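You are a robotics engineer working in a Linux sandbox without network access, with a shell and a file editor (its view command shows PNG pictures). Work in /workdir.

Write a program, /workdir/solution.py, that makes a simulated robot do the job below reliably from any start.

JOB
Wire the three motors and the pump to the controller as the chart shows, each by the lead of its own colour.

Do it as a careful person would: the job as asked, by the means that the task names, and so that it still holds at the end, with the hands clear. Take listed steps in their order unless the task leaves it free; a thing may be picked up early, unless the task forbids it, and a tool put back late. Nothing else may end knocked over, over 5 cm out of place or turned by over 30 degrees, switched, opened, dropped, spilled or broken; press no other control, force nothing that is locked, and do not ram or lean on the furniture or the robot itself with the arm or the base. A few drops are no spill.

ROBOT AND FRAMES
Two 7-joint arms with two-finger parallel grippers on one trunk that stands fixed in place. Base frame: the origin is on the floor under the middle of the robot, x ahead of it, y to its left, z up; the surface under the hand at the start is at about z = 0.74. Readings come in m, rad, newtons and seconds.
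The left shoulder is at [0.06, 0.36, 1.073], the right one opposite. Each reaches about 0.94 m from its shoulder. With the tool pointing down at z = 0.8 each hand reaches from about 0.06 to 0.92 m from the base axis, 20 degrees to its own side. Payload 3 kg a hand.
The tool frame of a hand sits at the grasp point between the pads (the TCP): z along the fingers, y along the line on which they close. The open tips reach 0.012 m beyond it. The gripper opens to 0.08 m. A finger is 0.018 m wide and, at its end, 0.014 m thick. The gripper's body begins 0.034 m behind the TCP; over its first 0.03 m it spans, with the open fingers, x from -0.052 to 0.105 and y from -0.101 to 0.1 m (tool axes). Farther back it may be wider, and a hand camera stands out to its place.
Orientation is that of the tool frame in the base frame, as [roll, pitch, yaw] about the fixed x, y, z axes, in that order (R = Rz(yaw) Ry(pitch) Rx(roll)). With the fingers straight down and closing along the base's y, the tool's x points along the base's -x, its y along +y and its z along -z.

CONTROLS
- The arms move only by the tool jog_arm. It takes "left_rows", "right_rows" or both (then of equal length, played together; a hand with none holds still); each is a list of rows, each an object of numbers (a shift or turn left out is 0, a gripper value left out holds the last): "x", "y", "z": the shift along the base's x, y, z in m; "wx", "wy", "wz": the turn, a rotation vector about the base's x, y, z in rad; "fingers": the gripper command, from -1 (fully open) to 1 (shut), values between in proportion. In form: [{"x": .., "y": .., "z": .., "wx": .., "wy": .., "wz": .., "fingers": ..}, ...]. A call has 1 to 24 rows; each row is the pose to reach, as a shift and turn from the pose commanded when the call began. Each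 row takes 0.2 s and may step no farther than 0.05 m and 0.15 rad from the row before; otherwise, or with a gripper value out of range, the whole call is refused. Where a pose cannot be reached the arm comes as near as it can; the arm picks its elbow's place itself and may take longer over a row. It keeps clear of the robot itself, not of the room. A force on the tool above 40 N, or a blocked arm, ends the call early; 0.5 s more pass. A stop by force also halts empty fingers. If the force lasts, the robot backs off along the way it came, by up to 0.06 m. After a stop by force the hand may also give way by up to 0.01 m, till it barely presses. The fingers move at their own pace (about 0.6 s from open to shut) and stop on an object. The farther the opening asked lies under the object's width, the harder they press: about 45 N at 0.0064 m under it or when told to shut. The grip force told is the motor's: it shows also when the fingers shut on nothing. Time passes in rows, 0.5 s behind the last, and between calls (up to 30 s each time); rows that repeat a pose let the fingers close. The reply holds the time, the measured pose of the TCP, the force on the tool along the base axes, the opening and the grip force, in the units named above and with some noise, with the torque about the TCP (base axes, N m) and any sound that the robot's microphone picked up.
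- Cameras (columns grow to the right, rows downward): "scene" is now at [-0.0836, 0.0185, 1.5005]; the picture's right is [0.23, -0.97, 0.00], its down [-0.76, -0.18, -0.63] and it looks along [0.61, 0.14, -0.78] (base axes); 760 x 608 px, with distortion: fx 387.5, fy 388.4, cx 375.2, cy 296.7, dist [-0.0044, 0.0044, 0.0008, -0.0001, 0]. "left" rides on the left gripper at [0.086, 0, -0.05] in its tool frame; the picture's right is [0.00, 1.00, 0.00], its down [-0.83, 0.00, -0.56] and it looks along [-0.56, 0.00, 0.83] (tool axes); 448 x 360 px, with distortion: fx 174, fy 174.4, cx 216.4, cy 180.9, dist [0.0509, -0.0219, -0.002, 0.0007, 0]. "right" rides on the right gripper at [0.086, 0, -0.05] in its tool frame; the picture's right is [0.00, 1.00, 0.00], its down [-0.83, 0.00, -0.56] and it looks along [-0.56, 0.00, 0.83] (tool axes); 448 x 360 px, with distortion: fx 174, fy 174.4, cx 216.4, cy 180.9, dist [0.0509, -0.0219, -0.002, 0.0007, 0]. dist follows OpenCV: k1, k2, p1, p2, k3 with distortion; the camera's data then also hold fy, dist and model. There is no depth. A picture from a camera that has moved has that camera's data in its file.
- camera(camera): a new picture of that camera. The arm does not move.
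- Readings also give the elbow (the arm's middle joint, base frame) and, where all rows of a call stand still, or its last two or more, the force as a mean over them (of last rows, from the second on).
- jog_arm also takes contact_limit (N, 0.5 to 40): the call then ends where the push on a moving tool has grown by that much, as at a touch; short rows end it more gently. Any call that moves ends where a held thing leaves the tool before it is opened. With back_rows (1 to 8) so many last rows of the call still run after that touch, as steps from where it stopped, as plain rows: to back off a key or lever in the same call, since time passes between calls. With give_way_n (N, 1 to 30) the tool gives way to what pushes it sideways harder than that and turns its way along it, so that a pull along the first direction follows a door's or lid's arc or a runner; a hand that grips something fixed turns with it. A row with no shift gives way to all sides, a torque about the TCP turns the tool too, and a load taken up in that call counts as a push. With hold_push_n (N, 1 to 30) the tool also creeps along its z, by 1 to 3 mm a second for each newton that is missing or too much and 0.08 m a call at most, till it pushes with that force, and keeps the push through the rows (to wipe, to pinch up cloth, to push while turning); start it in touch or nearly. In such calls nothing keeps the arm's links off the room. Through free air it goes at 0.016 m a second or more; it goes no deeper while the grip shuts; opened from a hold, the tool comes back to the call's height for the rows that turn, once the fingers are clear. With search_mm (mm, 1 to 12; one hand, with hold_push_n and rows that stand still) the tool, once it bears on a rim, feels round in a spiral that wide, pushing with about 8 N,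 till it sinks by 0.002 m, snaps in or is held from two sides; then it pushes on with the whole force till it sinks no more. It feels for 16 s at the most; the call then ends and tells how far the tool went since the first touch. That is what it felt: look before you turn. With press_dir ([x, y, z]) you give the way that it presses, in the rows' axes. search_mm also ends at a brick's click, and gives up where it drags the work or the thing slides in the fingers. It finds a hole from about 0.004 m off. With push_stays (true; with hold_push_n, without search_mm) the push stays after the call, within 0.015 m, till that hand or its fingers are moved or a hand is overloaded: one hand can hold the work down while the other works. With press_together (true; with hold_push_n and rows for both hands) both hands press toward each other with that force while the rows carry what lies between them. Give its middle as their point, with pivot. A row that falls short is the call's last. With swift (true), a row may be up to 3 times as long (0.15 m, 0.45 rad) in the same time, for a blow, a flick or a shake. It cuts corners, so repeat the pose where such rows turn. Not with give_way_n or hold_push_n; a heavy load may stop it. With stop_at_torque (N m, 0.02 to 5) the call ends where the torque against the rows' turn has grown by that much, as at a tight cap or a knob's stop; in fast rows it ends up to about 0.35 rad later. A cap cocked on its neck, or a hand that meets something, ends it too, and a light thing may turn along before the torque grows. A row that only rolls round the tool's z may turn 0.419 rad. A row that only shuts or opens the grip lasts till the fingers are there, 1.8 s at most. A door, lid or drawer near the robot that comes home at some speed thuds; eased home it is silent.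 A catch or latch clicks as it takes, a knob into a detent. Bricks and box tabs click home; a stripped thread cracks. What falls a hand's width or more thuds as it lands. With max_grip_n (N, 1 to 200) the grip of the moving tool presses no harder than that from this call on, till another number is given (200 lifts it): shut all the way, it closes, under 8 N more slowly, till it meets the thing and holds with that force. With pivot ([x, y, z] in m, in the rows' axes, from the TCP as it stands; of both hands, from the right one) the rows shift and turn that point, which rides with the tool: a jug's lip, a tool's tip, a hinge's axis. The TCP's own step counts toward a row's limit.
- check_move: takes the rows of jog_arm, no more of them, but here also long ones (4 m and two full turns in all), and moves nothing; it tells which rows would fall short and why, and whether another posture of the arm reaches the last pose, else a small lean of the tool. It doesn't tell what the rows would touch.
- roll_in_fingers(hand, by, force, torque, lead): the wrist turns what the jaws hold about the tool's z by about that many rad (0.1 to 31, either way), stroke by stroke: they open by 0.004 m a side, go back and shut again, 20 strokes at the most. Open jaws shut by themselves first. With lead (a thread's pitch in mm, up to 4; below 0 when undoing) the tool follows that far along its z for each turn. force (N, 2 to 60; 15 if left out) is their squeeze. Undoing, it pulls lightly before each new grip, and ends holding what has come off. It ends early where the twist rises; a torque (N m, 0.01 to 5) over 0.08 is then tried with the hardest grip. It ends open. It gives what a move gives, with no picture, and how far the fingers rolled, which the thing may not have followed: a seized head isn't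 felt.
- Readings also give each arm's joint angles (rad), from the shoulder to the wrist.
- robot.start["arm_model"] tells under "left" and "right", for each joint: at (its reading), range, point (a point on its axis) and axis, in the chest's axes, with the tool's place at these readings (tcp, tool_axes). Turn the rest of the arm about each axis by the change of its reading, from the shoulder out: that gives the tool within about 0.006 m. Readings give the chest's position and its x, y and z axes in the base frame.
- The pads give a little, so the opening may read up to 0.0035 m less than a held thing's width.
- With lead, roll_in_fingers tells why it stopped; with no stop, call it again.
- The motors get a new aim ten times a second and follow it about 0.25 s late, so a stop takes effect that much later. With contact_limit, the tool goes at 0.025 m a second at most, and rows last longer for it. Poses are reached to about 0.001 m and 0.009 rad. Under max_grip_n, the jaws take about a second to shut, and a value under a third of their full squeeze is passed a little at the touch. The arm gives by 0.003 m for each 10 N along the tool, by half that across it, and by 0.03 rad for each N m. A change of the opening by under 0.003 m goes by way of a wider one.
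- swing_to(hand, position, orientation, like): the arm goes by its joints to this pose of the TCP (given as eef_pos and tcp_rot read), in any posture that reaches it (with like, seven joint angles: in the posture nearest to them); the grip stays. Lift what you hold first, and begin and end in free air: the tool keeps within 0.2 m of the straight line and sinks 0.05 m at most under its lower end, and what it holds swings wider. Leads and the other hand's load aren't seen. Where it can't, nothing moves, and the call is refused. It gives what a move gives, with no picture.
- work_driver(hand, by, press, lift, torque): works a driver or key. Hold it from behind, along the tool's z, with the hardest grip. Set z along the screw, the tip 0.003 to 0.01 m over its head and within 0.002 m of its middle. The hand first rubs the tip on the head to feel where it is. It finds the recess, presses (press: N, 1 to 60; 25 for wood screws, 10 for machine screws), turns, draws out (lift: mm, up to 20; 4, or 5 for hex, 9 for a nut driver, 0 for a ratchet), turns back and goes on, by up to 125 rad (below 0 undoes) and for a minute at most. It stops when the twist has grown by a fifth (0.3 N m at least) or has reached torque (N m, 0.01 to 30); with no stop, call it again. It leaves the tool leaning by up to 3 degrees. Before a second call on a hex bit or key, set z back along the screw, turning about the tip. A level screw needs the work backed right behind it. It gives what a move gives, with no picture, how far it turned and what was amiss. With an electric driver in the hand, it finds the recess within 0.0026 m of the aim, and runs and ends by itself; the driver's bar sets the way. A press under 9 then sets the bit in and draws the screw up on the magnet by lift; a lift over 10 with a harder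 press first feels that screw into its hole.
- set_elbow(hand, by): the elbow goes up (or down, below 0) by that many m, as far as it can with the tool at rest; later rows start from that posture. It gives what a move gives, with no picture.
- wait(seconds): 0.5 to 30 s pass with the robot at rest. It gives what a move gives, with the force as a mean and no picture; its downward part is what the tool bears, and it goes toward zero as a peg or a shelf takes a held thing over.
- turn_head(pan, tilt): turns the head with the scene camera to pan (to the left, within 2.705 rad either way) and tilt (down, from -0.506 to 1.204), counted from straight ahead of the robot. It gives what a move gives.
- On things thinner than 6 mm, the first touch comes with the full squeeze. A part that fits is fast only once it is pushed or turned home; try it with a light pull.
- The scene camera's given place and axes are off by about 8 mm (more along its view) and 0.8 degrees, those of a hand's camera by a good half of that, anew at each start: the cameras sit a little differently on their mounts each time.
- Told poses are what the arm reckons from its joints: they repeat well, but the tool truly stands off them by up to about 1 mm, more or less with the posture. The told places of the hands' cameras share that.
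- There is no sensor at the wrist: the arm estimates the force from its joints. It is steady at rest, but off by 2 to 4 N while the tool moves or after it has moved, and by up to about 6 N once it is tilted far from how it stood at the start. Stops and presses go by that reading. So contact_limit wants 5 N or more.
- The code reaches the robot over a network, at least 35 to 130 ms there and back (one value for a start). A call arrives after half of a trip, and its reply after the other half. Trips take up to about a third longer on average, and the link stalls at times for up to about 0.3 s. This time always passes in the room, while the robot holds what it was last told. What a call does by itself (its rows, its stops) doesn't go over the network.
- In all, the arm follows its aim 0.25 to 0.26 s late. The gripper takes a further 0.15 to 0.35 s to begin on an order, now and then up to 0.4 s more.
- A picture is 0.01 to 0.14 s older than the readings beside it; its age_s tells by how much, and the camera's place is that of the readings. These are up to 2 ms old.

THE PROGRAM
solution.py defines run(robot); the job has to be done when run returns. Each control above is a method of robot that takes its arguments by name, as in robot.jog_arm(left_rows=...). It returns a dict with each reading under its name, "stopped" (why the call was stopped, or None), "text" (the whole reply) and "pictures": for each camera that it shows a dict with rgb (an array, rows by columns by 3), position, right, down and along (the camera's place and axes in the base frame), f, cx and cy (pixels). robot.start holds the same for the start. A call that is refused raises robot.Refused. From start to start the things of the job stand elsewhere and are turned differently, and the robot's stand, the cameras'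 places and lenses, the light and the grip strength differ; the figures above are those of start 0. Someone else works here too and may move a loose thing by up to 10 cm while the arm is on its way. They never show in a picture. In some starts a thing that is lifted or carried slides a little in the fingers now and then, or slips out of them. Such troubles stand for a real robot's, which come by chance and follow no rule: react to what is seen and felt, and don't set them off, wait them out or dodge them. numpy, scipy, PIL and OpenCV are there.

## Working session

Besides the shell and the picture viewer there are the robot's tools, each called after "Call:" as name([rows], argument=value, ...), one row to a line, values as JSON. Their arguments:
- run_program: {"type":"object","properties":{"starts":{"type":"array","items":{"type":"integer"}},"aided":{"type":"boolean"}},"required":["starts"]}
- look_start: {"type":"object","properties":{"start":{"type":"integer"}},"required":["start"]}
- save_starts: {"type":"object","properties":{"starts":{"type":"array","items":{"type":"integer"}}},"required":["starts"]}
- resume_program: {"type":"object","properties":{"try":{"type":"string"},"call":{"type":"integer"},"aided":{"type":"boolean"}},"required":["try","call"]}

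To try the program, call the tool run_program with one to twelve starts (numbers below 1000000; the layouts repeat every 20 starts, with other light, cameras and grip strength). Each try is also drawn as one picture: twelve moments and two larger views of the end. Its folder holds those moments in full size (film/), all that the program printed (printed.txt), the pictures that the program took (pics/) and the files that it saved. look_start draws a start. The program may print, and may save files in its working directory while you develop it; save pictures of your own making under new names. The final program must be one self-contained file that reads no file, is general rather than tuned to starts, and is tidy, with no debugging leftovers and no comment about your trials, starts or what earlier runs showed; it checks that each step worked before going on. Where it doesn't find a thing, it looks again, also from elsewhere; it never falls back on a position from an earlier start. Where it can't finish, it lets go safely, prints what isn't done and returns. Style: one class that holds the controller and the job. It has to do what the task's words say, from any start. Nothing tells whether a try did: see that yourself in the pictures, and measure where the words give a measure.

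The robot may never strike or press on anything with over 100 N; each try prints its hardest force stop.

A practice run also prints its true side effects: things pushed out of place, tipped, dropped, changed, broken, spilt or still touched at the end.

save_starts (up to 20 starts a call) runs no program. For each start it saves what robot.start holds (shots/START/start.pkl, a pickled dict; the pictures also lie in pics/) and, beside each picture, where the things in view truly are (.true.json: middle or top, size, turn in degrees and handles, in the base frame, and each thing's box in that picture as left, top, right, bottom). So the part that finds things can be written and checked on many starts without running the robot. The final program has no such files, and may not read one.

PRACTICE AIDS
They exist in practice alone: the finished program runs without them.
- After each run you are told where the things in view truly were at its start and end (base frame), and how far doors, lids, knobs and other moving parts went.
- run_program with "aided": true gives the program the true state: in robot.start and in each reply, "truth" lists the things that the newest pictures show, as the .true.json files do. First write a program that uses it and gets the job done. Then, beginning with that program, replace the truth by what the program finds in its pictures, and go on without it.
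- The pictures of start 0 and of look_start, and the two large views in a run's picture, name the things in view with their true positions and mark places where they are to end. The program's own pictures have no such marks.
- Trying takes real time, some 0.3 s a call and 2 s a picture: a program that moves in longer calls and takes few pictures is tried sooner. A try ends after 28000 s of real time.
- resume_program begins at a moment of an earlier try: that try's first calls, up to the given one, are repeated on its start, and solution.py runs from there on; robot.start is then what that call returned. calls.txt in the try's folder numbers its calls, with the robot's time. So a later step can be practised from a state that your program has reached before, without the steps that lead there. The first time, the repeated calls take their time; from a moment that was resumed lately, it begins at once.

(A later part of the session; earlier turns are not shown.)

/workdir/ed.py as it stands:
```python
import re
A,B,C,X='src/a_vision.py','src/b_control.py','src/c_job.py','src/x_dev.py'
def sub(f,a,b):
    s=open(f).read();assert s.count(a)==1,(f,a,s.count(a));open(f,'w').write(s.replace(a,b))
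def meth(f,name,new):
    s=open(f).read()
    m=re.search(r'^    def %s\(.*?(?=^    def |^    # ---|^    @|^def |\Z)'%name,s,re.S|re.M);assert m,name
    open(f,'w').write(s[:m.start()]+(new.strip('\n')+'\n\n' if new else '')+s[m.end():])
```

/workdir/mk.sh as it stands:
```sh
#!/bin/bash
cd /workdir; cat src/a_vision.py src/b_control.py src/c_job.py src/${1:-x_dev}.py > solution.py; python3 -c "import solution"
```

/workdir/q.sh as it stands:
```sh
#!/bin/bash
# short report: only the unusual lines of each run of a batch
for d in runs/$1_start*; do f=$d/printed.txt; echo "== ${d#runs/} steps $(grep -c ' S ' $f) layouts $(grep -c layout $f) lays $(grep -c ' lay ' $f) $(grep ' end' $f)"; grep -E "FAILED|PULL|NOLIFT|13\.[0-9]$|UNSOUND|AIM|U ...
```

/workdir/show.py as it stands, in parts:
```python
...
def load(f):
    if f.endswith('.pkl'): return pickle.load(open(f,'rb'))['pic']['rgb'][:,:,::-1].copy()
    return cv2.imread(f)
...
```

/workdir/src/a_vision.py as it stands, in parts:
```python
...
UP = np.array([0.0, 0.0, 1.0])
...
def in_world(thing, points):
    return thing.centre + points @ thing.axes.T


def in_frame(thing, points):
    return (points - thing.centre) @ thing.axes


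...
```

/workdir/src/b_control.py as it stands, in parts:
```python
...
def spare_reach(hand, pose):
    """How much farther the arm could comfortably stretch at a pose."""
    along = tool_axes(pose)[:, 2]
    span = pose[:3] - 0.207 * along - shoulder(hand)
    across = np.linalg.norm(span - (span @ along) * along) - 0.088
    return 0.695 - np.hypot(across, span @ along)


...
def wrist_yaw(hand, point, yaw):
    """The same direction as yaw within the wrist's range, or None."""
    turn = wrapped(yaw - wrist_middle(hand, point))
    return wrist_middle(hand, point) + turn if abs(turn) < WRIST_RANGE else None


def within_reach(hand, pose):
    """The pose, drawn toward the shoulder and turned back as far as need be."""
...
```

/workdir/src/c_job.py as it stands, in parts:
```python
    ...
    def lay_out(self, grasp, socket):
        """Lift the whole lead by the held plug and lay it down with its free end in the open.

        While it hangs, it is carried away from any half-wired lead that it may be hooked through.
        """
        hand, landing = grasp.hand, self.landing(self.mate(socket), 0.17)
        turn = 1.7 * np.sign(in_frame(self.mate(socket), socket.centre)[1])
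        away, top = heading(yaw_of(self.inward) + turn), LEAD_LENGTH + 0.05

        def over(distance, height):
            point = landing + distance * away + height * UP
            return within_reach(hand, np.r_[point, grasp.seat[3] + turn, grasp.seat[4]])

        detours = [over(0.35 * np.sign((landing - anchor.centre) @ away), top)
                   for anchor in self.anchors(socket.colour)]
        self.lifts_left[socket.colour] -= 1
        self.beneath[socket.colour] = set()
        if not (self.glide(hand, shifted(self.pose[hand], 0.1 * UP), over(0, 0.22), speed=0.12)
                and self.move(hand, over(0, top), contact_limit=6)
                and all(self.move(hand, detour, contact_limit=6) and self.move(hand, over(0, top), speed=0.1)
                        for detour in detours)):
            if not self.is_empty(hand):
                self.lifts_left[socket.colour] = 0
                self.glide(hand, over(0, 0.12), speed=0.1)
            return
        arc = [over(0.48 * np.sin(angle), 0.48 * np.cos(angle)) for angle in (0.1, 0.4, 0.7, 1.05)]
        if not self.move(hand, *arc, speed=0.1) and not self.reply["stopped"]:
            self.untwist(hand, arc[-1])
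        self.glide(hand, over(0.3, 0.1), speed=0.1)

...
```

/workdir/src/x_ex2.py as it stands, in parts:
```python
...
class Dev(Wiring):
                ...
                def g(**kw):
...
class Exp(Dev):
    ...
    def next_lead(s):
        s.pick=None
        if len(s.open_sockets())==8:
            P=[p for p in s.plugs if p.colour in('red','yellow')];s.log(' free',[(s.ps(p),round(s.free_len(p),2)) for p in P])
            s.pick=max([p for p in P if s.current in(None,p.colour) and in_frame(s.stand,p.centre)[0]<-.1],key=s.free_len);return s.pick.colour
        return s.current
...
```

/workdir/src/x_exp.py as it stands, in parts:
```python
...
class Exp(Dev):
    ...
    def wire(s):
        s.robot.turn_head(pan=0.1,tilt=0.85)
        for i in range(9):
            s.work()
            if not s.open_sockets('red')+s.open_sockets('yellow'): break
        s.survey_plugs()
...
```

View /workdir/v/z.png

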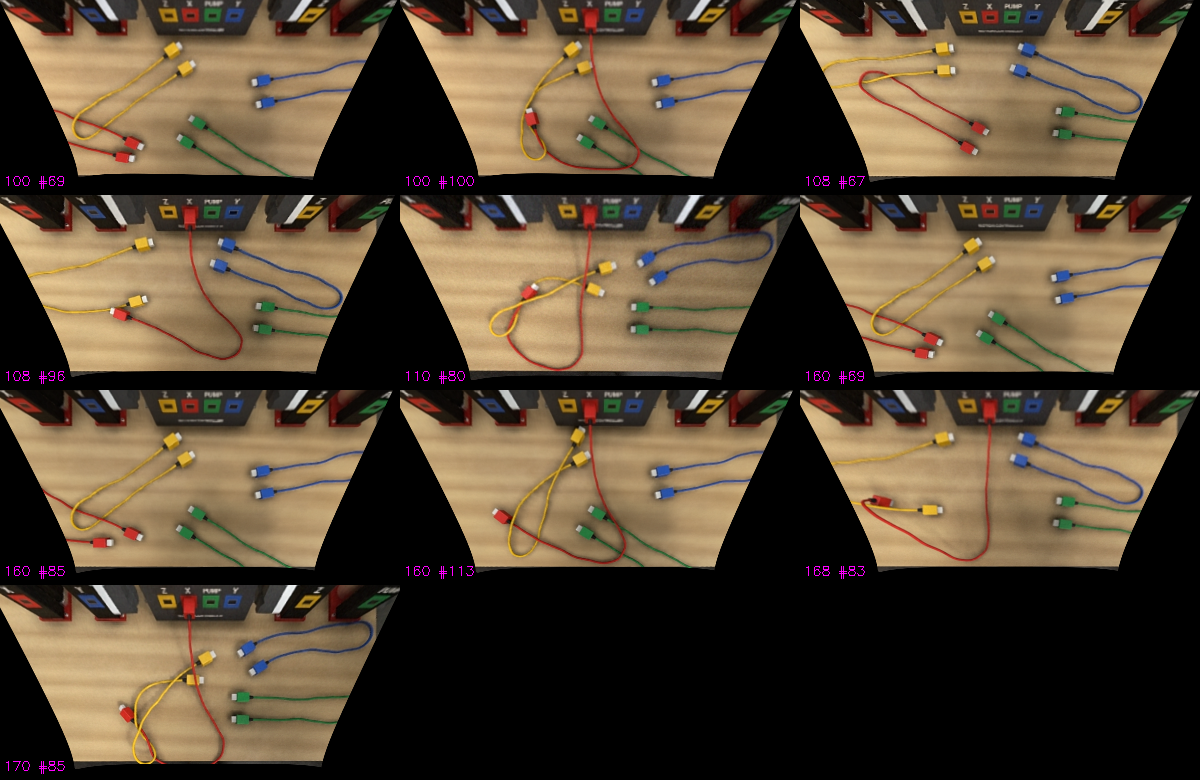

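```bash
cd /workdir && cat > e.py <<'E'
from ed import *
f='src/x_ex2.py'
meth(f,'next_lead',"    def next_lead(s): return 'yellow'")
E
python3 e.py && ./mk.sh x_ex2
```

```text
(no output)
```

Call:
run_program(starts=[160,168,170,100,108,110], aided=true)

```text
start 160: the program ran to its end; ended at 185 s after 110 calls; force stops 0; side effects: ts red lead a on the floor; ts red lead b on the floor; picture: runs/035_start160/film.png
truly, at the start (base frame, m): red lead middle [0.493, 0.387, 0.743]; red plug middle [0.436, 0.263, 0.747], turned 170.0 degrees; red plug middle [0.464, 0.244, 0.748], turned 154.0 degrees; blue lead middle [0.591, -0.154, 0.742]; blue plug middle [0.543, -0.019, 0.747], turned 11.0 degrees; blue plug middle [0.587, -0.011, 0.747], turned 11.0 degrees; yellow lead middle [0.548, 0.271, 0.743]; yellow plug middle [0.61, 0.141, 0.747], turned -148.0 degrees; yellow plug middle [0.645, 0.168, 0.747], turned -145.0 degrees; green lead middle [0.41, 0.005, 0.741]; green plug middle [0.465, 0.137, 0.747], turned -32.0 degrees; green plug middle [0.503, 0.114, 0.747], turned -32.0 degrees
truly, at the end (base frame, m): red lead middle [0.33, 0.156, 0.005]; red plug middle [0.353, 0.042, 0.008], turned -7.0 degrees; red plug middle [0.372, 0.007, 0.007], turned 6.0 degrees; blue lead middle [0.591, -0.154, 0.742]; blue plug middle [0.543, -0.019, 0.747], turned 11.0 degrees; blue plug middle [0.587, -0.011, 0.747], turned 11.0 degrees; yellow lead middle [0.498, -0.02, 0.752]; yellow plug middle [0.668, -0.07, 0.785], turned -90.0 degrees; yellow plug middle [0.526, 0.162, 0.75], turned -15.0 degrees; green lead middle [0.408, 0.007, 0.74]; green plug middle [0.459, 0.141, 0.747], turned -28.0 degrees; green plug middle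 [0.503, 0.114, 0.747], turned -31.0 degrees

start 168: the program ran to its end; ended at 179 s after 103 calls; force stops 0; side effects: none; picture: runs/035_start168/film.png
truly, at the start (base frame, m): red lead middle [0.493, 0.288, 0.743]; red plug middle [0.406, 0.175, 0.747], turned 151.0 degrees; red plug middle [0.445, 0.153, 0.747], turned 151.0 degrees; blue lead middle [0.528, -0.069, 0.742]; blue plug middle [0.557, 0.071, 0.747], turned -20.0 degrees; blue plug middle [0.598, 0.055, 0.747], turned -21.0 degrees; yellow lead middle [0.562, 0.362, 0.743]; yellow plug middle [0.557, 0.22, 0.747], turned -177.0 degrees; yellow plug middle [0.6, 0.223, 0.747], turned -173.0 degrees; green lead middle [0.436, -0.159, 0.742]; green plug middle [0.432, -0.016, 0.747], turned -7.0 degrees; green plug middle [0.476, -0.021, 0.747], turned -7.0 degrees
truly, at the end (base frame, m): red lead middle [0.538, 0.192, 0.742]; red plug middle [0.405, 0.172, 0.747], turned 139.0 degrees; red plug middle [0.42, 0.107, 0.747], turned 92.0 degrees; blue lead middle [0.528, -0.069, 0.742]; blue plug middle [0.557, 0.071, 0.747], turned -20.0 degrees; blue plug middle [0.598, 0.055, 0.747], turned -21.0 degrees; yellow lead middle [0.46, -0.05, 0.755]; yellow plug middle [0.618, -0.07, 0.785], turned -90.0 degrees; yellow plug middle [0.498, 0.116, 0.752], turned -11.0 degrees; green lead middle [0.433, -0.153, 0.742]; green plug middle [0.422, -0.004, 0.747], turned -5.0 degrees; green plug middle [0.476, -0.021, 0.747], turned -7.0 degrees

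start 170: the program ran to its end; ended at 213 s after 127 calls; force stops 0; side effects: none; picture: runs/035_start170/film.png
truly, at the start (base frame, m): red lead middle [0.64, 0.197, 0.743]; red plug middle [0.555, 0.077, 0.747], turned 151.0 degrees; red plug middle [0.597, 0.065, 0.747], turned 155.0 degrees; blue lead middle [0.741, -0.228, 0.742]; blue plug middle [0.684, -0.107, 0.747], turned 32.0 degrees; blue plug middle [0.721, -0.083, 0.747], turned 32.0 degrees; yellow lead middle [0.698, 0.137, 0.743]; yellow plug middle [0.662, 0.0, 0.747], turned 173.0 degrees; yellow plug middle [0.705, -0.007, 0.747], turned 173.0 degrees; green lead middle [0.601, -0.214, 0.742]; green plug middle [0.581, -0.073, 0.747], turned -1.0 degrees; green plug middle [0.625, -0.073, 0.747], turned -1.0 degrees
truly, at the end (base frame, m): red lead middle [0.659, -0.026, 0.746]; red plug middle [0.541, 0.073, 0.748], turned -130.0 degrees; red plug middle [0.556, 0.035, 0.747], turned -105.0 degrees; blue lead middle [0.741, -0.228, 0.742]; blue plug middle [0.684, -0.107, 0.747], turned 32.0 degrees; blue plug middle [0.721, -0.083, 0.747], turned 32.0 degrees; yellow lead middle [0.577, -0.178, 0.751]; yellow plug middle [0.768, -0.17, 0.785], turned -90.0 degrees; yellow plug middle [0.531, -0.006, 0.747], turned -8.0 degrees; green lead middle [0.601, -0.214, 0.742]; green plug middle [0.581, -0.073, 0.747], turned -1.0 degrees; green plug middle [0.625, -0.073, 0.747], turned -1.0 degrees

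start 100: the program ran to its end; ended at 181 s after 112 calls; force stops 0; side effects: ts red lead a on the floor; ts red lead b on the floor; picture: runs/035_start100/film.png
truly, at the start (base frame, m): red lead middle [0.493, 0.387, 0.743]; red plug middle [0.436, 0.263, 0.747], turned 170.0 degrees; red plug middle [0.464, 0.244, 0.748], turned 154.0 degrees; blue lead middle [0.591, -0.154, 0.742]; blue plug middle [0.543, -0.019, 0.747], turned 11.0 degrees; blue plug middle [0.587, -0.011, 0.747], turned 11.0 degrees; yellow lead middle [0.548, 0.271, 0.743]; yellow plug middle [0.61, 0.141, 0.747], turned -148.0 degrees; yellow plug middle [0.645, 0.168, 0.747], turned -145.0 degrees; green lead middle [0.41, 0.005, 0.741]; green plug middle [0.465, 0.137, 0.747], turned -32.0 degrees; green plug middle [0.503, 0.114, 0.747], turned -32.0 degrees
truly, at the end (base frame, m): red lead middle [0.348, 0.165, 0.004]; red plug middle [0.376, 0.037, 0.008], turned 3.0 degrees; red plug middle [0.409, 0.032, 0.007], turned 24.0 degrees; blue lead middle [0.591, -0.154, 0.742]; blue plug middle [0.543, -0.019, 0.747], turned 11.0 degrees; blue plug middle [0.587, -0.011, 0.747], turned 11.0 degrees; yellow lead middle [0.493, -0.019, 0.749]; yellow plug middle [0.668, -0.07, 0.785], turned -90.0 degrees; yellow plug middle [0.477, 0.171, 0.747], turned 4.0 degrees; green lead middle [0.409, 0.005, 0.74]; green plug middle [0.459, 0.139, 0.747], turned -28.0 degrees; green plug middle [0.502, 0.115, 0.747], turned -29.0 degrees

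start 108: the program ran to its end; ended at 183 s after 105 calls; force stops 0; side effects: none; picture: runs/035_start108/film.png
truly, at the start (base frame, m): red lead middle [0.493, 0.288, 0.743]; red plug middle [0.406, 0.175, 0.747], turned 151.0 degrees; red plug middle [0.445, 0.153, 0.747], turned 151.0 degrees; blue lead middle [0.528, -0.069, 0.742]; blue plug middle [0.557, 0.071, 0.747], turned -20.0 degrees; blue plug middle [0.598, 0.055, 0.747], turned -21.0 degrees; yellow lead middle [0.562, 0.362, 0.743]; yellow plug middle [0.557, 0.22, 0.747], turned -177.0 degrees; yellow plug middle [0.6, 0.223, 0.747], turned -173.0 degrees; green lead middle [0.436, -0.159, 0.742]; green plug middle [0.432, -0.016, 0.747], turned -7.0 degrees; green plug middle [0.476, -0.021, 0.747], turned -7.0 degrees
truly, at the end (base frame, m): red lead middle [0.54, 0.203, 0.742]; red plug middle [0.404, 0.171, 0.747], turned 135.0 degrees; red plug middle [0.427, 0.113, 0.747], turned 102.0 degrees; blue lead middle [0.528, -0.069, 0.742]; blue plug middle [0.557, 0.071, 0.747], turned -20.0 degrees; blue plug middle [0.598, 0.055, 0.747], turned -21.0 degrees; yellow lead middle [0.444, -0.021, 0.749]; yellow plug middle [0.618, -0.07, 0.784], turned -90.0 degrees; yellow plug middle [0.503, 0.133, 0.751], turned -30.0 degrees; green lead middle [0.436, -0.159, 0.742]; green plug middle [0.432, -0.016, 0.747], turned -7.0 degrees; green plug middle [0.476, -0.021, 0.747], turned -7.0 degrees

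start 110: the program ran to its end; ended at 223 s after 133 calls; force stops 0; side effects: none; picture: runs/035_start110/film.png
truly, at the start (base frame, m): red lead middle [0.64, 0.197, 0.743]; red plug middle [0.555, 0.077, 0.747], turned 151.0 degrees; red plug middle [0.597, 0.065, 0.747], turned 155.0 degrees; blue lead middle [0.741, -0.228, 0.742]; blue plug middle [0.684, -0.107, 0.747], turned 32.0 degrees; blue plug middle [0.721, -0.083, 0.747], turned 32.0 degrees; yellow lead middle [0.698, 0.137, 0.743]; yellow plug middle [0.662, 0.0, 0.747], turned 173.0 degrees; yellow plug middle [0.705, -0.007, 0.747], turned 173.0 degrees; green lead middle [0.601, -0.214, 0.742]; green plug middle [0.581, -0.073, 0.747], turned -1.0 degrees; green plug middle [0.625, -0.073, 0.747], turned -1.0 degrees
truly, at the end (base frame, m): red lead middle [0.634, -0.05, 0.749]; red plug middle [0.538, 0.069, 0.748], turned -142.0 degrees; red plug middle [0.543, 0.032, 0.747], turned -121.0 degrees; blue lead middle [0.741, -0.228, 0.742]; blue plug middle [0.684, -0.107, 0.747], turned 32.0 degrees; blue plug middle [0.721, -0.083, 0.747], turned 32.0 degrees; yellow lead middle [0.594, -0.132, 0.779]; yellow plug middle [0.768, -0.17, 0.785], turned -90.0 degrees; yellow plug middle [0.59, -0.009, 0.76], turned -59.0 degrees; green lead middle [0.601, -0.214, 0.742]; green plug middle [0.581, -0.073, 0.747], turned -1.0 degrees; green plug middle [0.625, -0.073, 0.747], turned -1.0 degrees
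```

```bash
cd /workdir && for d in runs/035*; do echo $d; grep -E "layout|~|end|UNS" $d/printed.txt | grep -v SWING| cut -c1-190 | sed 's/np.float64//g'; done; python3 ov.py $(ls runs | grep ^035 | sed 's/$/:66:999/')
```

```text
runs/035_start100
#64  layout (150,73) 
#66    ~ None ['heard: thud'] (267,-63,557)
#112 end
runs/035_start108
#84  layout (170,-26) 
#105 end
runs/035_start110
#67    ~ touch  (116,-4,25)
#104  layout (150,-6) 
#133 end
runs/035_start160
#66  layout (150,74) 
#69    ~ None ['heard: thud, thud'] (268,-62,557)
#110 end
runs/035_start168
#82  layout (170,-26) 
#103 end
runs/035_start170
#62    ~ touch  (117,-5,26)
#101  layout (150,-6) 
#127 end
12
```

View /workdir/v/z.png

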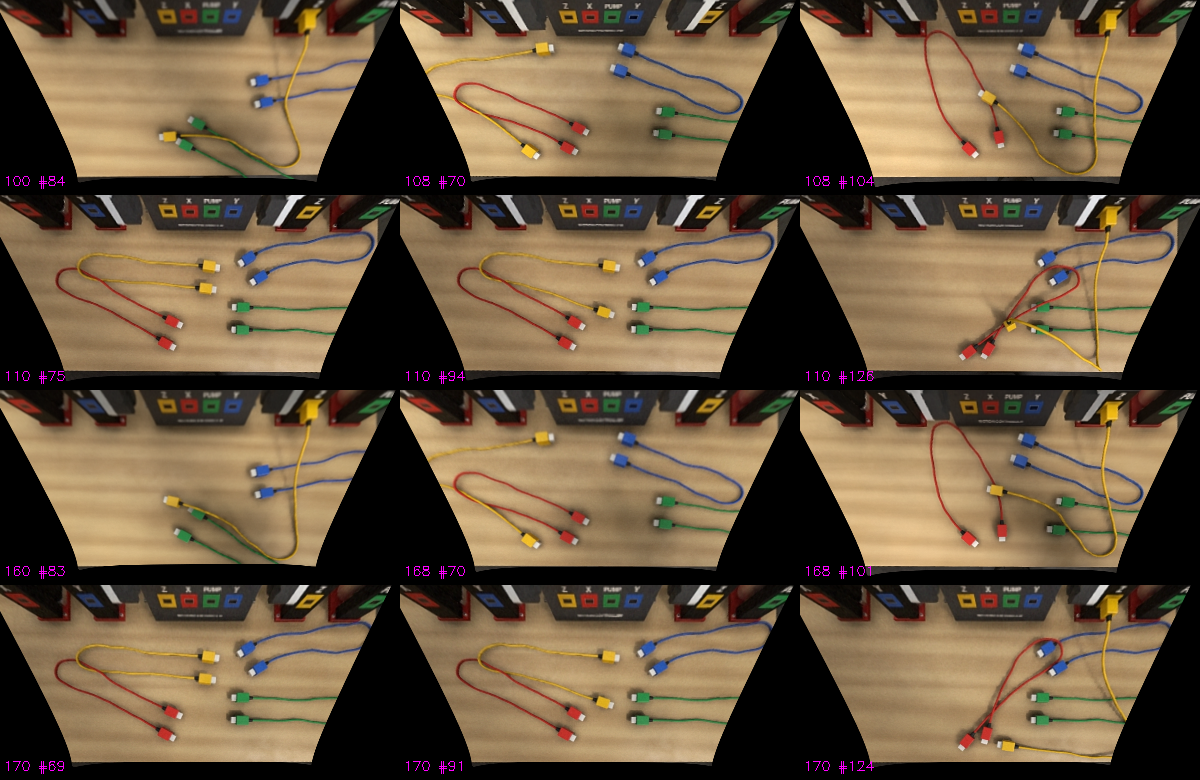

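```bash
cd /workdir && cat > t21.py <<'E'
from off import *
import re
for d in sorted(glob.glob('runs/032_*')+glob.glob('runs/027_*')):
    L=open(d+'/printed.txt').read().splitlines();D=pickle.load(open(d+'/data.pkl','rb'));st=D['stand'];g=None
    for i,l in enumerate(L):
        m=re.search(r'grasp (\w) (\w) t(-?\d+).* ti(-?[\d.]+)',l)
        if m: g=m;seated='op23' in l
        m=re.search(r'layout \((\d+),(-?\d+)\)',l)
        if m and not seated:
            c,hand=g[1],dict(L='left',R='right')[g[2]];land=in_world(st,np.array([-int(m[1]),int(m[2]),7])/1e3)
            nxt=next(x for x in L[i:] if ' S ' in x or 'end' in x);got=re.findall(r' '+c+r'(\(\S+)',nxt)
            turn=1.7*(1 if c in 'rb' else -1);o=''
            for tilt in (float(g[4]),-.4*np.sign(float(g[4])),-.7*np.sign(float(g[4]))):
                p=land+.55*UP;yaw=wrist_yaw(hand,p,np.radians(int(g[3]))+turn) or np.radians(int(g[3]))+turn
                q=within_reach(hand,np.r_[p,yaw,tilt]);o+=' (%.0f,%.0f)'%tuple(in_frame(st,q[:3])[:2]*[-1e3,1e3])
            print(d[14:],'%.2f'%st.centre[0],c,g[2],g[3],l.split('layout')[1],'top',o,'got',got)
E
python3 t21.py
```

```text
100 0.68 b L 180  (190,-34) top  (190,-34) (190,-34) (190,-34) got ['(159,-21)-46']
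104 0.63 b L 180  (190,26) top  (190,26) (190,26) (190,26) got ['(160,33)-44']
107 0.68 b L 0  (190,-53) top  (190,-53) (190,-53) (190,-53) got ['(162,-52)-70']
107 0.68 g R 0  (190,-77) top  (190,-77) (190,-77) (190,-77) got ['(192,-82)56']
107 0.68 y R 0  (190,-26) top  (190,-26) (190,-26) (190,-26) got ['(171,0)58']
108 0.63 r L 0  (190,210) top  (190,210) (190,210) (190,210) got ['(184,193)152']
108 0.63 b L 180  (150,-54) top  (150,-54) (150,-54) (150,-54) got ['(123,-56)-66']
111 0.58 b L 180  (170,-54) top  (170,-54) (170,-54) (170,-54) got []
111 0.58 y R 180  (190,-26) top  (190,-26) (190,-26) (190,-26) got ['(143,6)58']
112 0.58 y R 180  (190,34) top  (190,34) (190,34) (190,34) got ['(161,28)50']
112 0.58 r L 0  (190,58) top  (190,58) (190,58) (190,58) got ['(194,66)-58']
112 0.58 b L 0  (190,26) top  (190,26) (190,26) (190,26) got ['(176,-7)-82']
115 0.68 y R 180  (170,-6) top  (223,-60) (170,-6) (170,-6) got ['(179,27)-156']
115 0.68 b L 0  (190,27) top  (190,27) (190,27) (190,27) got ['(170,38)-70']
119 0.68 y R 180  (150,-6) top  (162,-15) (150,-6) (150,-6) got ['(134,-28)92']
119 0.68 b L 180  (190,26) top  (190,26) (190,26) (190,26) got ['(180,50)-70']
120 0.68 b L 180  (190,-34) top  (190,-34) (190,-34) (190,-34) got ['(160,-20)-50']
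135 0.68 y R 180  (190,-6) top  (234,-54) (190,-6) (190,-6) got ['(215,-161)-68/1.05']
135 0.68 b L 0  (170,-34) top  (170,-34) (170,-34) (170,-34) got []
155 0.68 y L 0  (170,-121) top  (170,-121) (174,-118) (189,-105) got []
160 0.68 y R 180  (190,54) UNHOOK top  (263,-35) (190,54) (190,54) got ['(187,56)52']
160 0.68 b L 180  (170,-34)  top  (170,-34) (170,-34) (170,-34) got ['(144,-38)-70']
161 0.68 b L 180  (190,-34)  top  (194,-31) (190,-34) (190,-34) got ['(166,-22)-50']
161 0.68 y R 180  (190,-26)  top  (190,-26) (190,-26) (190,-26) got ['(158,2)58']
162 0.68 y R 180  (170,34)  top  (220,-15) (170,34) (170,34) got ['(194,19)74']
162 0.68 r L 0  (190,38)  top  (190,38) (190,38) (190,38) got ['(191,48)-56']
162 0.68 b L 0  (190,26)  top  (190,26) (190,26) (190,26) got ['(158,-10)-70']
163 0.78 b L 0  (190,26)  top  (231,55) (190,26) (190,26) got ['(205,32)-58']
164 0.63 b L 180  (190,-14)  top  (190,-14) (190,-14) (190,-14) got ['(164,-3)-48']
165 0.73 b L 180  (190,-34)  top  (194,-31) (190,-34) (190,-34) got ['(167,-20)-62']
165 0.73 y R 180  (190,-26)  top  (225,-55) (190,-26) (190,-26) got ['(184,-2)-104/0.89']
166 0.78 b L 180  (190,6)  top  (232,33) (190,6) (190,6) got ['(202,8)-68']
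167 0.68 b L 0  (190,-54)  top  (190,-54) (190,-54) (190,-54) got ['(173,-45)-68']
167 0.68 g R 0  (190,22) UNHOOK top  (207,4) (190,22) (190,22) got ['(220,7)70']
167 0.68 y R 0  (190,-26)  top  (190,-26) (190,-26) (190,-26) got ['(198,2)60']
168 0.63 y R 180  (170,14) UNHOOK top  (208,-32) (170,14) (170,14) got ['(181,-9)50']
168 0.63 b L 0  (190,26)  top  (190,26) (190,26) (190,26) got ['(164,1)-60']
169 0.68 y R 180  (190,14)  top  (218,-14) (190,14) (190,14) got ['(189,8)58']
169 0.68 b L 180  (190,26)  top  (190,26) (190,26) (190,26) got ['(149,-2)-46']
170 0.78 y R 180  (150,54) UNHOOK top  (254,-24) (150,54) (150,54) got ['(221,-102)108']
170 0.78 b L 180  (190,26)  top  (224,47) (190,26) (190,26) got ['(217,102)-58']
171 0.58 y R 180  (190,33)  top  (212,-0) (190,33) (190,33) got ['(188,29)58']
171 0.58 b L 0  (170,-54)  top  (170,-54) (170,-54) (170,-54) got ['(150,-60)-58']
```

```bash
cd /workdir && cat > e.py <<'E'
from ed import *
sub(C,'''            return within_reach(hand, np.r_[point, grasp.seat[3] + turn, grasp.seat[4]])
''','''            poses = [np.r_[point, grasp.seat[3] + turn, tilt] for tilt in tilts]
            return within_reach(hand, max(poses, key=lambda pose: min(spare_reach(hand, pose), 0.005)))
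''')
sub(C,'''LEAD_LENGTH + 0.05

''','''LEAD_LENGTH + 0.05
        tilts = np.linspace(grasp.seat[4], -0.4 * np.sign(grasp.seat[4]), 12)

''')
sub('src/x_exp.py',"range(9)","range(10)")
E
python3 e.py && ./mk.sh x_exp
```

```text
(no output)
```

Call:
run_program(starts=[160,168,170,100,108,110], aided=true)

```text
start 160: the program ran to its end; ended at 573 s after 357 calls; force stops 0; side effects: none; picture: runs/036_start160/film.png
truly, at the start (base frame, m): red lead middle [0.493, 0.387, 0.743]; red plug middle [0.436, 0.263, 0.747], turned 170.0 degrees; red plug middle [0.464, 0.244, 0.748], turned 154.0 degrees; blue lead middle [0.591, -0.154, 0.742]; blue plug middle [0.543, -0.019, 0.747], turned 11.0 degrees; blue plug middle [0.587, -0.011, 0.747], turned 11.0 degrees; yellow lead middle [0.548, 0.271, 0.743]; yellow plug middle [0.61, 0.141, 0.747], turned -148.0 degrees; yellow plug middle [0.645, 0.168, 0.747], turned -145.0 degrees; green lead middle [0.41, 0.005, 0.741]; green plug middle [0.465, 0.137, 0.747], turned -32.0 degrees; green plug middle [0.503, 0.114, 0.747], turned -32.0 degrees
truly, at the end (base frame, m): red lead middle [0.548, 0.271, 0.756]; red plug middle [0.668, 0.128, 0.785], turned -90.0 degrees; red plug middle [0.668, 0.4, 0.785], turned -89.0 degrees; blue lead middle [0.54, 0.172, 0.757]; blue plug middle [0.668, 0.29, 0.785], turned -89.0 degrees; blue plug middle [0.668, 0.056, 0.785], turned -91.0 degrees; yellow lead middle [0.543, 0.056, 0.758]; yellow plug middle [0.667, -0.07, 0.786], turned -91.0 degrees; yellow plug middle [0.668, 0.164, 0.785], turned -90.0 degrees; green lead middle [0.544, -0.056, 0.751]; green plug middle [0.657, 0.104, 0.748], turned -53.0 degrees; green plug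 middle [0.668, -0.18, 0.785], turned -91.0 degrees

start 168: the program ran to its end; ended at 557 s after 329 calls; force stops 0; side effects: none; picture: runs/036_start168/film.png
truly, at the start (base frame, m): red lead middle [0.493, 0.288, 0.743]; red plug middle [0.406, 0.175, 0.747], turned 151.0 degrees; red plug middle [0.445, 0.153, 0.747], turned 151.0 degrees; blue lead middle [0.528, -0.069, 0.742]; blue plug middle [0.557, 0.071, 0.747], turned -20.0 degrees; blue plug middle [0.598, 0.055, 0.747], turned -21.0 degrees; yellow lead middle [0.562, 0.362, 0.743]; yellow plug middle [0.557, 0.22, 0.747], turned -177.0 degrees; yellow plug middle [0.6, 0.223, 0.747], turned -173.0 degrees; green lead middle [0.436, -0.159, 0.742]; green plug middle [0.432, -0.016, 0.747], turned -7.0 degrees; green plug middle [0.476, -0.021, 0.747], turned -7.0 degrees
truly, at the end (base frame, m): red lead middle [0.496, 0.256, 0.767]; red plug middle [0.618, 0.4, 0.786], turned 90.0 degrees; red plug middle [0.618, 0.128, 0.786], turned -90.0 degrees; blue lead middle [0.528, -0.069, 0.742]; blue plug middle [0.557, 0.071, 0.747], turned -20.0 degrees; blue plug middle [0.598, 0.055, 0.747], turned -21.0 degrees; yellow lead middle [0.492, 0.048, 0.756]; yellow plug middle [0.618, -0.07, 0.785], turned -90.0 degrees; yellow plug middle [0.618, 0.164, 0.786], turned -90.0 degrees; green lead middle [0.496, -0.044, 0.757]; green plug middle [0.618, 0.092, 0.785], turned -90.0 degrees; green plug middle [0.618, -0.18, 0.785], turned -90.0 degrees

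start 170: the program ran to its end; ended at 526 s after 313 calls; force stops 0; side effects: none; picture: runs/036_start170/film.png
truly, at the start (base frame, m): red lead middle [0.64, 0.197, 0.743]; red plug middle [0.555, 0.077, 0.747], turned 151.0 degrees; red plug middle [0.597, 0.065, 0.747], turned 155.0 degrees; blue lead middle [0.741, -0.228, 0.742]; blue plug middle [0.684, -0.107, 0.747], turned 32.0 degrees; blue plug middle [0.721, -0.083, 0.747], turned 32.0 degrees; yellow lead middle [0.698, 0.137, 0.743]; yellow plug middle [0.662, 0.0, 0.747], turned 173.0 degrees; yellow plug middle [0.705, -0.007, 0.747], turned 173.0 degrees; green lead middle [0.601, -0.214, 0.742]; green plug middle [0.581, -0.073, 0.747], turned -1.0 degrees; green plug middle [0.625, -0.073, 0.747], turned -1.0 degrees
truly, at the end (base frame, m): red lead middle [0.648, 0.152, 0.766]; red plug middle [0.768, 0.3, 0.785], turned 90.0 degrees; red plug middle [0.768, 0.028, 0.785], turned -90.0 degrees; blue lead middle [0.741, -0.228, 0.742]; blue plug middle [0.684, -0.107, 0.747], turned 32.0 degrees; blue plug middle [0.721, -0.083, 0.747], turned 32.0 degrees; yellow lead middle [0.645, -0.044, 0.756]; yellow plug middle [0.768, -0.17, 0.785], turned -90.0 degrees; yellow plug middle [0.768, 0.064, 0.785], turned -90.0 degrees; green lead middle [0.647, -0.144, 0.758]; green plug middle [0.768, -0.008, 0.785], turned -90.0 degrees; green plug middle [0.768, -0.28, 0.785], turned -90.0 degrees

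start 100: the program ran to its end; ended at 531 s after 327 calls; force stops 0; side effects: none; picture: runs/036_start100/film.png
truly, at the start (base frame, m): red lead middle [0.493, 0.387, 0.743]; red plug middle [0.436, 0.263, 0.747], turned 170.0 degrees; red plug middle [0.464, 0.244, 0.748], turned 154.0 degrees; blue lead middle [0.591, -0.154, 0.742]; blue plug middle [0.543, -0.019, 0.747], turned 11.0 degrees; blue plug middle [0.587, -0.011, 0.747], turned 11.0 degrees; yellow lead middle [0.548, 0.271, 0.743]; yellow plug middle [0.61, 0.141, 0.747], turned -148.0 degrees; yellow plug middle [0.645, 0.168, 0.747], turned -145.0 degrees; green lead middle [0.41, 0.005, 0.741]; green plug middle [0.465, 0.137, 0.747], turned -32.0 degrees; green plug middle [0.503, 0.114, 0.747], turned -32.0 degrees
truly, at the end (base frame, m): red lead middle [0.514, 0.113, 0.756]; red plug middle [0.668, 0.128, 0.785], turned -90.0 degrees; red plug middle [0.45, 0.124, 0.747], turned 33.0 degrees; blue lead middle [0.541, 0.173, 0.757]; blue plug middle [0.668, 0.29, 0.785], turned -90.0 degrees; blue plug middle [0.668, 0.056, 0.785], turned -91.0 degrees; yellow lead middle [0.493, -0.017, 0.753]; yellow plug middle [0.668, -0.07, 0.785], turned -90.0 degrees; yellow plug middle [0.51, 0.174, 0.749], turned -20.0 degrees; green lead middle [0.547, -0.044, 0.757]; green plug middle [0.668, 0.091, 0.785], turned -88.0 degrees; green plug middle [0.668, -0.18, 0.785], turned -91.0 degrees

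start 108: the program ran to its end; ended at 417 s after 237 calls; force stops 0; side effects: none; picture: runs/036_start108/film.png
truly, at the start (base frame, m): red lead middle [0.493, 0.288, 0.743]; red plug middle [0.406, 0.175, 0.747], turned 151.0 degrees; red plug middle [0.445, 0.153, 0.747], turned 151.0 degrees; blue lead middle [0.528, -0.069, 0.742]; blue plug middle [0.557, 0.071, 0.747], turned -20.0 degrees; blue plug middle [0.598, 0.055, 0.747], turned -21.0 degrees; yellow lead middle [0.562, 0.362, 0.743]; yellow plug middle [0.557, 0.22, 0.747], turned -177.0 degrees; yellow plug middle [0.6, 0.223, 0.747], turned -173.0 degrees; green lead middle [0.436, -0.159, 0.742]; green plug middle [0.432, -0.016, 0.747], turned -7.0 degrees; green plug middle [0.476, -0.021, 0.747], turned -7.0 degrees
truly, at the end (base frame, m): red lead middle [0.57, 0.266, 0.758]; red plug middle [0.618, 0.128, 0.785], turned 90.0 degrees; red plug middle [0.618, 0.4, 0.785], turned -90.0 degrees; blue lead middle [0.528, -0.069, 0.742]; blue plug middle [0.557, 0.071, 0.747], turned -20.0 degrees; blue plug middle [0.598, 0.055, 0.747], turned -21.0 degrees; yellow lead middle [0.491, 0.045, 0.757]; yellow plug middle [0.618, -0.07, 0.785], turned -90.0 degrees; yellow plug middle [0.618, 0.164, 0.785], turned -90.0 degrees; green lead middle [0.496, -0.043, 0.757]; green plug middle [0.618, 0.091, 0.785], turned -89.0 degrees; green plug middle [0.618, -0.18, 0.785], turned -91.0 degrees

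start 110: the program ran to its end; ended at 544 s after 313 calls; force stops 0; side effects: none; picture: runs/036_start110/film.png
truly, at the start (base frame, m): red lead middle [0.64, 0.197, 0.743]; red plug middle [0.555, 0.077, 0.747], turned 151.0 degrees; red plug middle [0.597, 0.065, 0.747], turned 155.0 degrees; blue lead middle [0.741, -0.228, 0.742]; blue plug middle [0.684, -0.107, 0.747], turned 32.0 degrees; blue plug middle [0.721, -0.083, 0.747], turned 32.0 degrees; yellow lead middle [0.698, 0.137, 0.743]; yellow plug middle [0.662, 0.0, 0.747], turned 173.0 degrees; yellow plug middle [0.705, -0.007, 0.747], turned 173.0 degrees; green lead middle [0.601, -0.214, 0.742]; green plug middle [0.581, -0.073, 0.747], turned -1.0 degrees; green plug middle [0.625, -0.073, 0.747], turned -1.0 degrees
truly, at the end (base frame, m): red lead middle [0.648, 0.15, 0.766]; red plug middle [0.768, 0.3, 0.786], turned 90.0 degrees; red plug middle [0.768, 0.028, 0.786], turned -90.0 degrees; blue lead middle [0.741, -0.228, 0.742]; blue plug middle [0.684, -0.107, 0.747], turned 32.0 degrees; blue plug middle [0.721, -0.083, 0.747], turned 32.0 degrees; yellow lead middle [0.642, -0.054, 0.756]; yellow plug middle [0.768, -0.17, 0.785], turned -90.0 degrees; yellow plug middle [0.768, 0.064, 0.785], turned -90.0 degrees; green lead middle [0.647, -0.143, 0.758]; green plug middle [0.768, -0.008, 0.785], turned -90.0 degrees; green plug middle [0.768, -0.28, 0.785], turned -91.0 degrees
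```

```bash
cd /workdir && ./q.sh 036 | grep -v SWING; for d in runs/036*; do echo $d; grep -A3 UNHOOK $d/printed.txt | cut -c1-130; done; python3 ov.py $(for d in $(ls runs | grep ^036); do n=$(grep UNHOOK runs/$d/printed.txt | head -1| cut -d' ' -f1 | tr -d '#'); echo $d:$((n-25)):$((n+70)); done)
```

```text
== 036_start100 steps 11 layouts 2 lays 3 #327 end
#183  AIM not seen r(190,123)-94
#186  PULL red
#189    ~ touch  (212,171,19)
#193  grasp r L t180 s0.70 ti-0.25 op34 c1.9 (212,172) FAILED -1.0
#193  PULL False (212,171)
#219  NOLIFT 3
#313    ~ touch  (202,15,27)
Not done: a yellow socket has no plug in it.
Not done: a red socket has no plug in it.
== 036_start108 steps 8 layouts 1 lays 1 #237 end
Not done: a blue socket has no plug in it.
Not done: a blue socket has no plug in it.
== 036_start110 steps 8 layouts 2 lays 0 #313 end
#198 S b(95,-116)126 b(58,-93)122 y(190,10)52 MISSING
#245 S b(95,-116)122 b(58,-93)120 MISSING
#245  PULL red
#245  PULL False (150,-90)
#245  UNPLUG red
#251    ~ None ['heard: pop'] (34,290,54)
Not done: a blue socket has no plug in it.
Not done: a blue socket has no plug in it.
== 036_start160 steps 10 layouts 3 lays 1 #357 end
#233    ~ None ['heard: pop'] (51,11,17)
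#294  grasp y L t0 ti0.18 op23 c0.0 (17,-18) FAILED 0.0
Not done: a green socket has no plug in it.
== 036_start168 steps 9 layouts 2 lays 1 #329 end
#249  PULL red
#249  PULL False (150,90)
#249  UNPLUG red
#257    ~ None ['heard: pop'] (33,290,55)
Not done: a blue socket has no plug in it.
Not done: a blue socket has no plug in it.
== 036_start170 steps 8 layouts 2 lays 0 #313 end
#198 S b(96,-116)122 b(58,-93)124 y(193,-10)72 MISSING
#249 S b(95,-116)124 b(58,-93)120 MISSING
#249  PULL red
#249  PULL False (150,-90)
#249  UNPLUG red
#253    ~ None ['heard: pop'] (32,290,53)
Not done: a blue socket has no plug in it.
Not done: a blue socket has no plug in it.
runs/036_start100
#273  layout (190,-26) UNHOOK
#298   push [-0.4 -1.7 1.3] f0.68[0.4 -0.2 -0.3 -9] T[1.0 0.4 0.1 -8] q -0.3 0.3
#307 S r(224,18)118 y(200,13)58 
#313    ~ touch  (202,15,27)
runs/036_start108
#161  layout (170,14) UNHOOK
#184   push [-0.4 -0.4 -0.2] f0.88[2.0 -0.2 0.1 2] T[2.5 0.2 0.6 0] q 0.1 -0.8
#190 S b(31,-55)68 b(73,-40)66 r(266,92)-174 y(154,-29)38 
#197  grasp y R t0 ti0.18 c0.0 (158,-31) 17.3
runs/036_start110
#151  layout (190,14) UNHOOK
#174   push [1.8 0.7 0.2] f0.73[1.2 -0.1 0.8 -0] T[0.8 0.5 0.6 0] q -0.2 0.1
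#198 S b(95,-116)126 b(58,-93)122 y(190,10)52 MISSING
#205  grasp y L t0 ti0.18 c0.0 (193,6) 17.4
runs/036_start160
#238  layout (150,74) UNHOOK
#261   push [0.6 -0.1 2.5] f0.69[1.8 0.2 1.4 -6] T[0.9 -0.3 1.6 -5] q -0.4 0.4
#286 I g1.45 y1.16 b1.47 g0.09 . . b1.40 r1.21 latched 5
#294  grasp y L t0 ti0.18 op23 c0.0 (17,-18) FAILED 0.0
runs/036_start168
#174  layout (170,14) UNHOOK
#193   push [2.0 -0.4 -0.8] f0.89[-1.2 -0.8 -0.4 1] T[-1.5 -0.8 0.5 -2] q 0.2 -0.9
#206 S b(32,-56)68 b(74,-40)64 r(-6,311)-72/1.08 y(164,-82)54 
#216  grasp y R t0 ti0.05 fl5 c2.4 (165,-83) 17.5
runs/036_start170
#150  layout (190,14) UNHOOK
#172   push [-0.5 0.5 0.5] f0.73[-2.3 -0.2 1.4 -3] T[-1.2 -0.5 1.2 -3] q -0.2 0.1
#198 S b(96,-116)122 b(58,-93)124 y(193,-10)72 MISSING
#209  grasp y L t0 ti0.18 c0.0 (193,-16) 17.4
16
```

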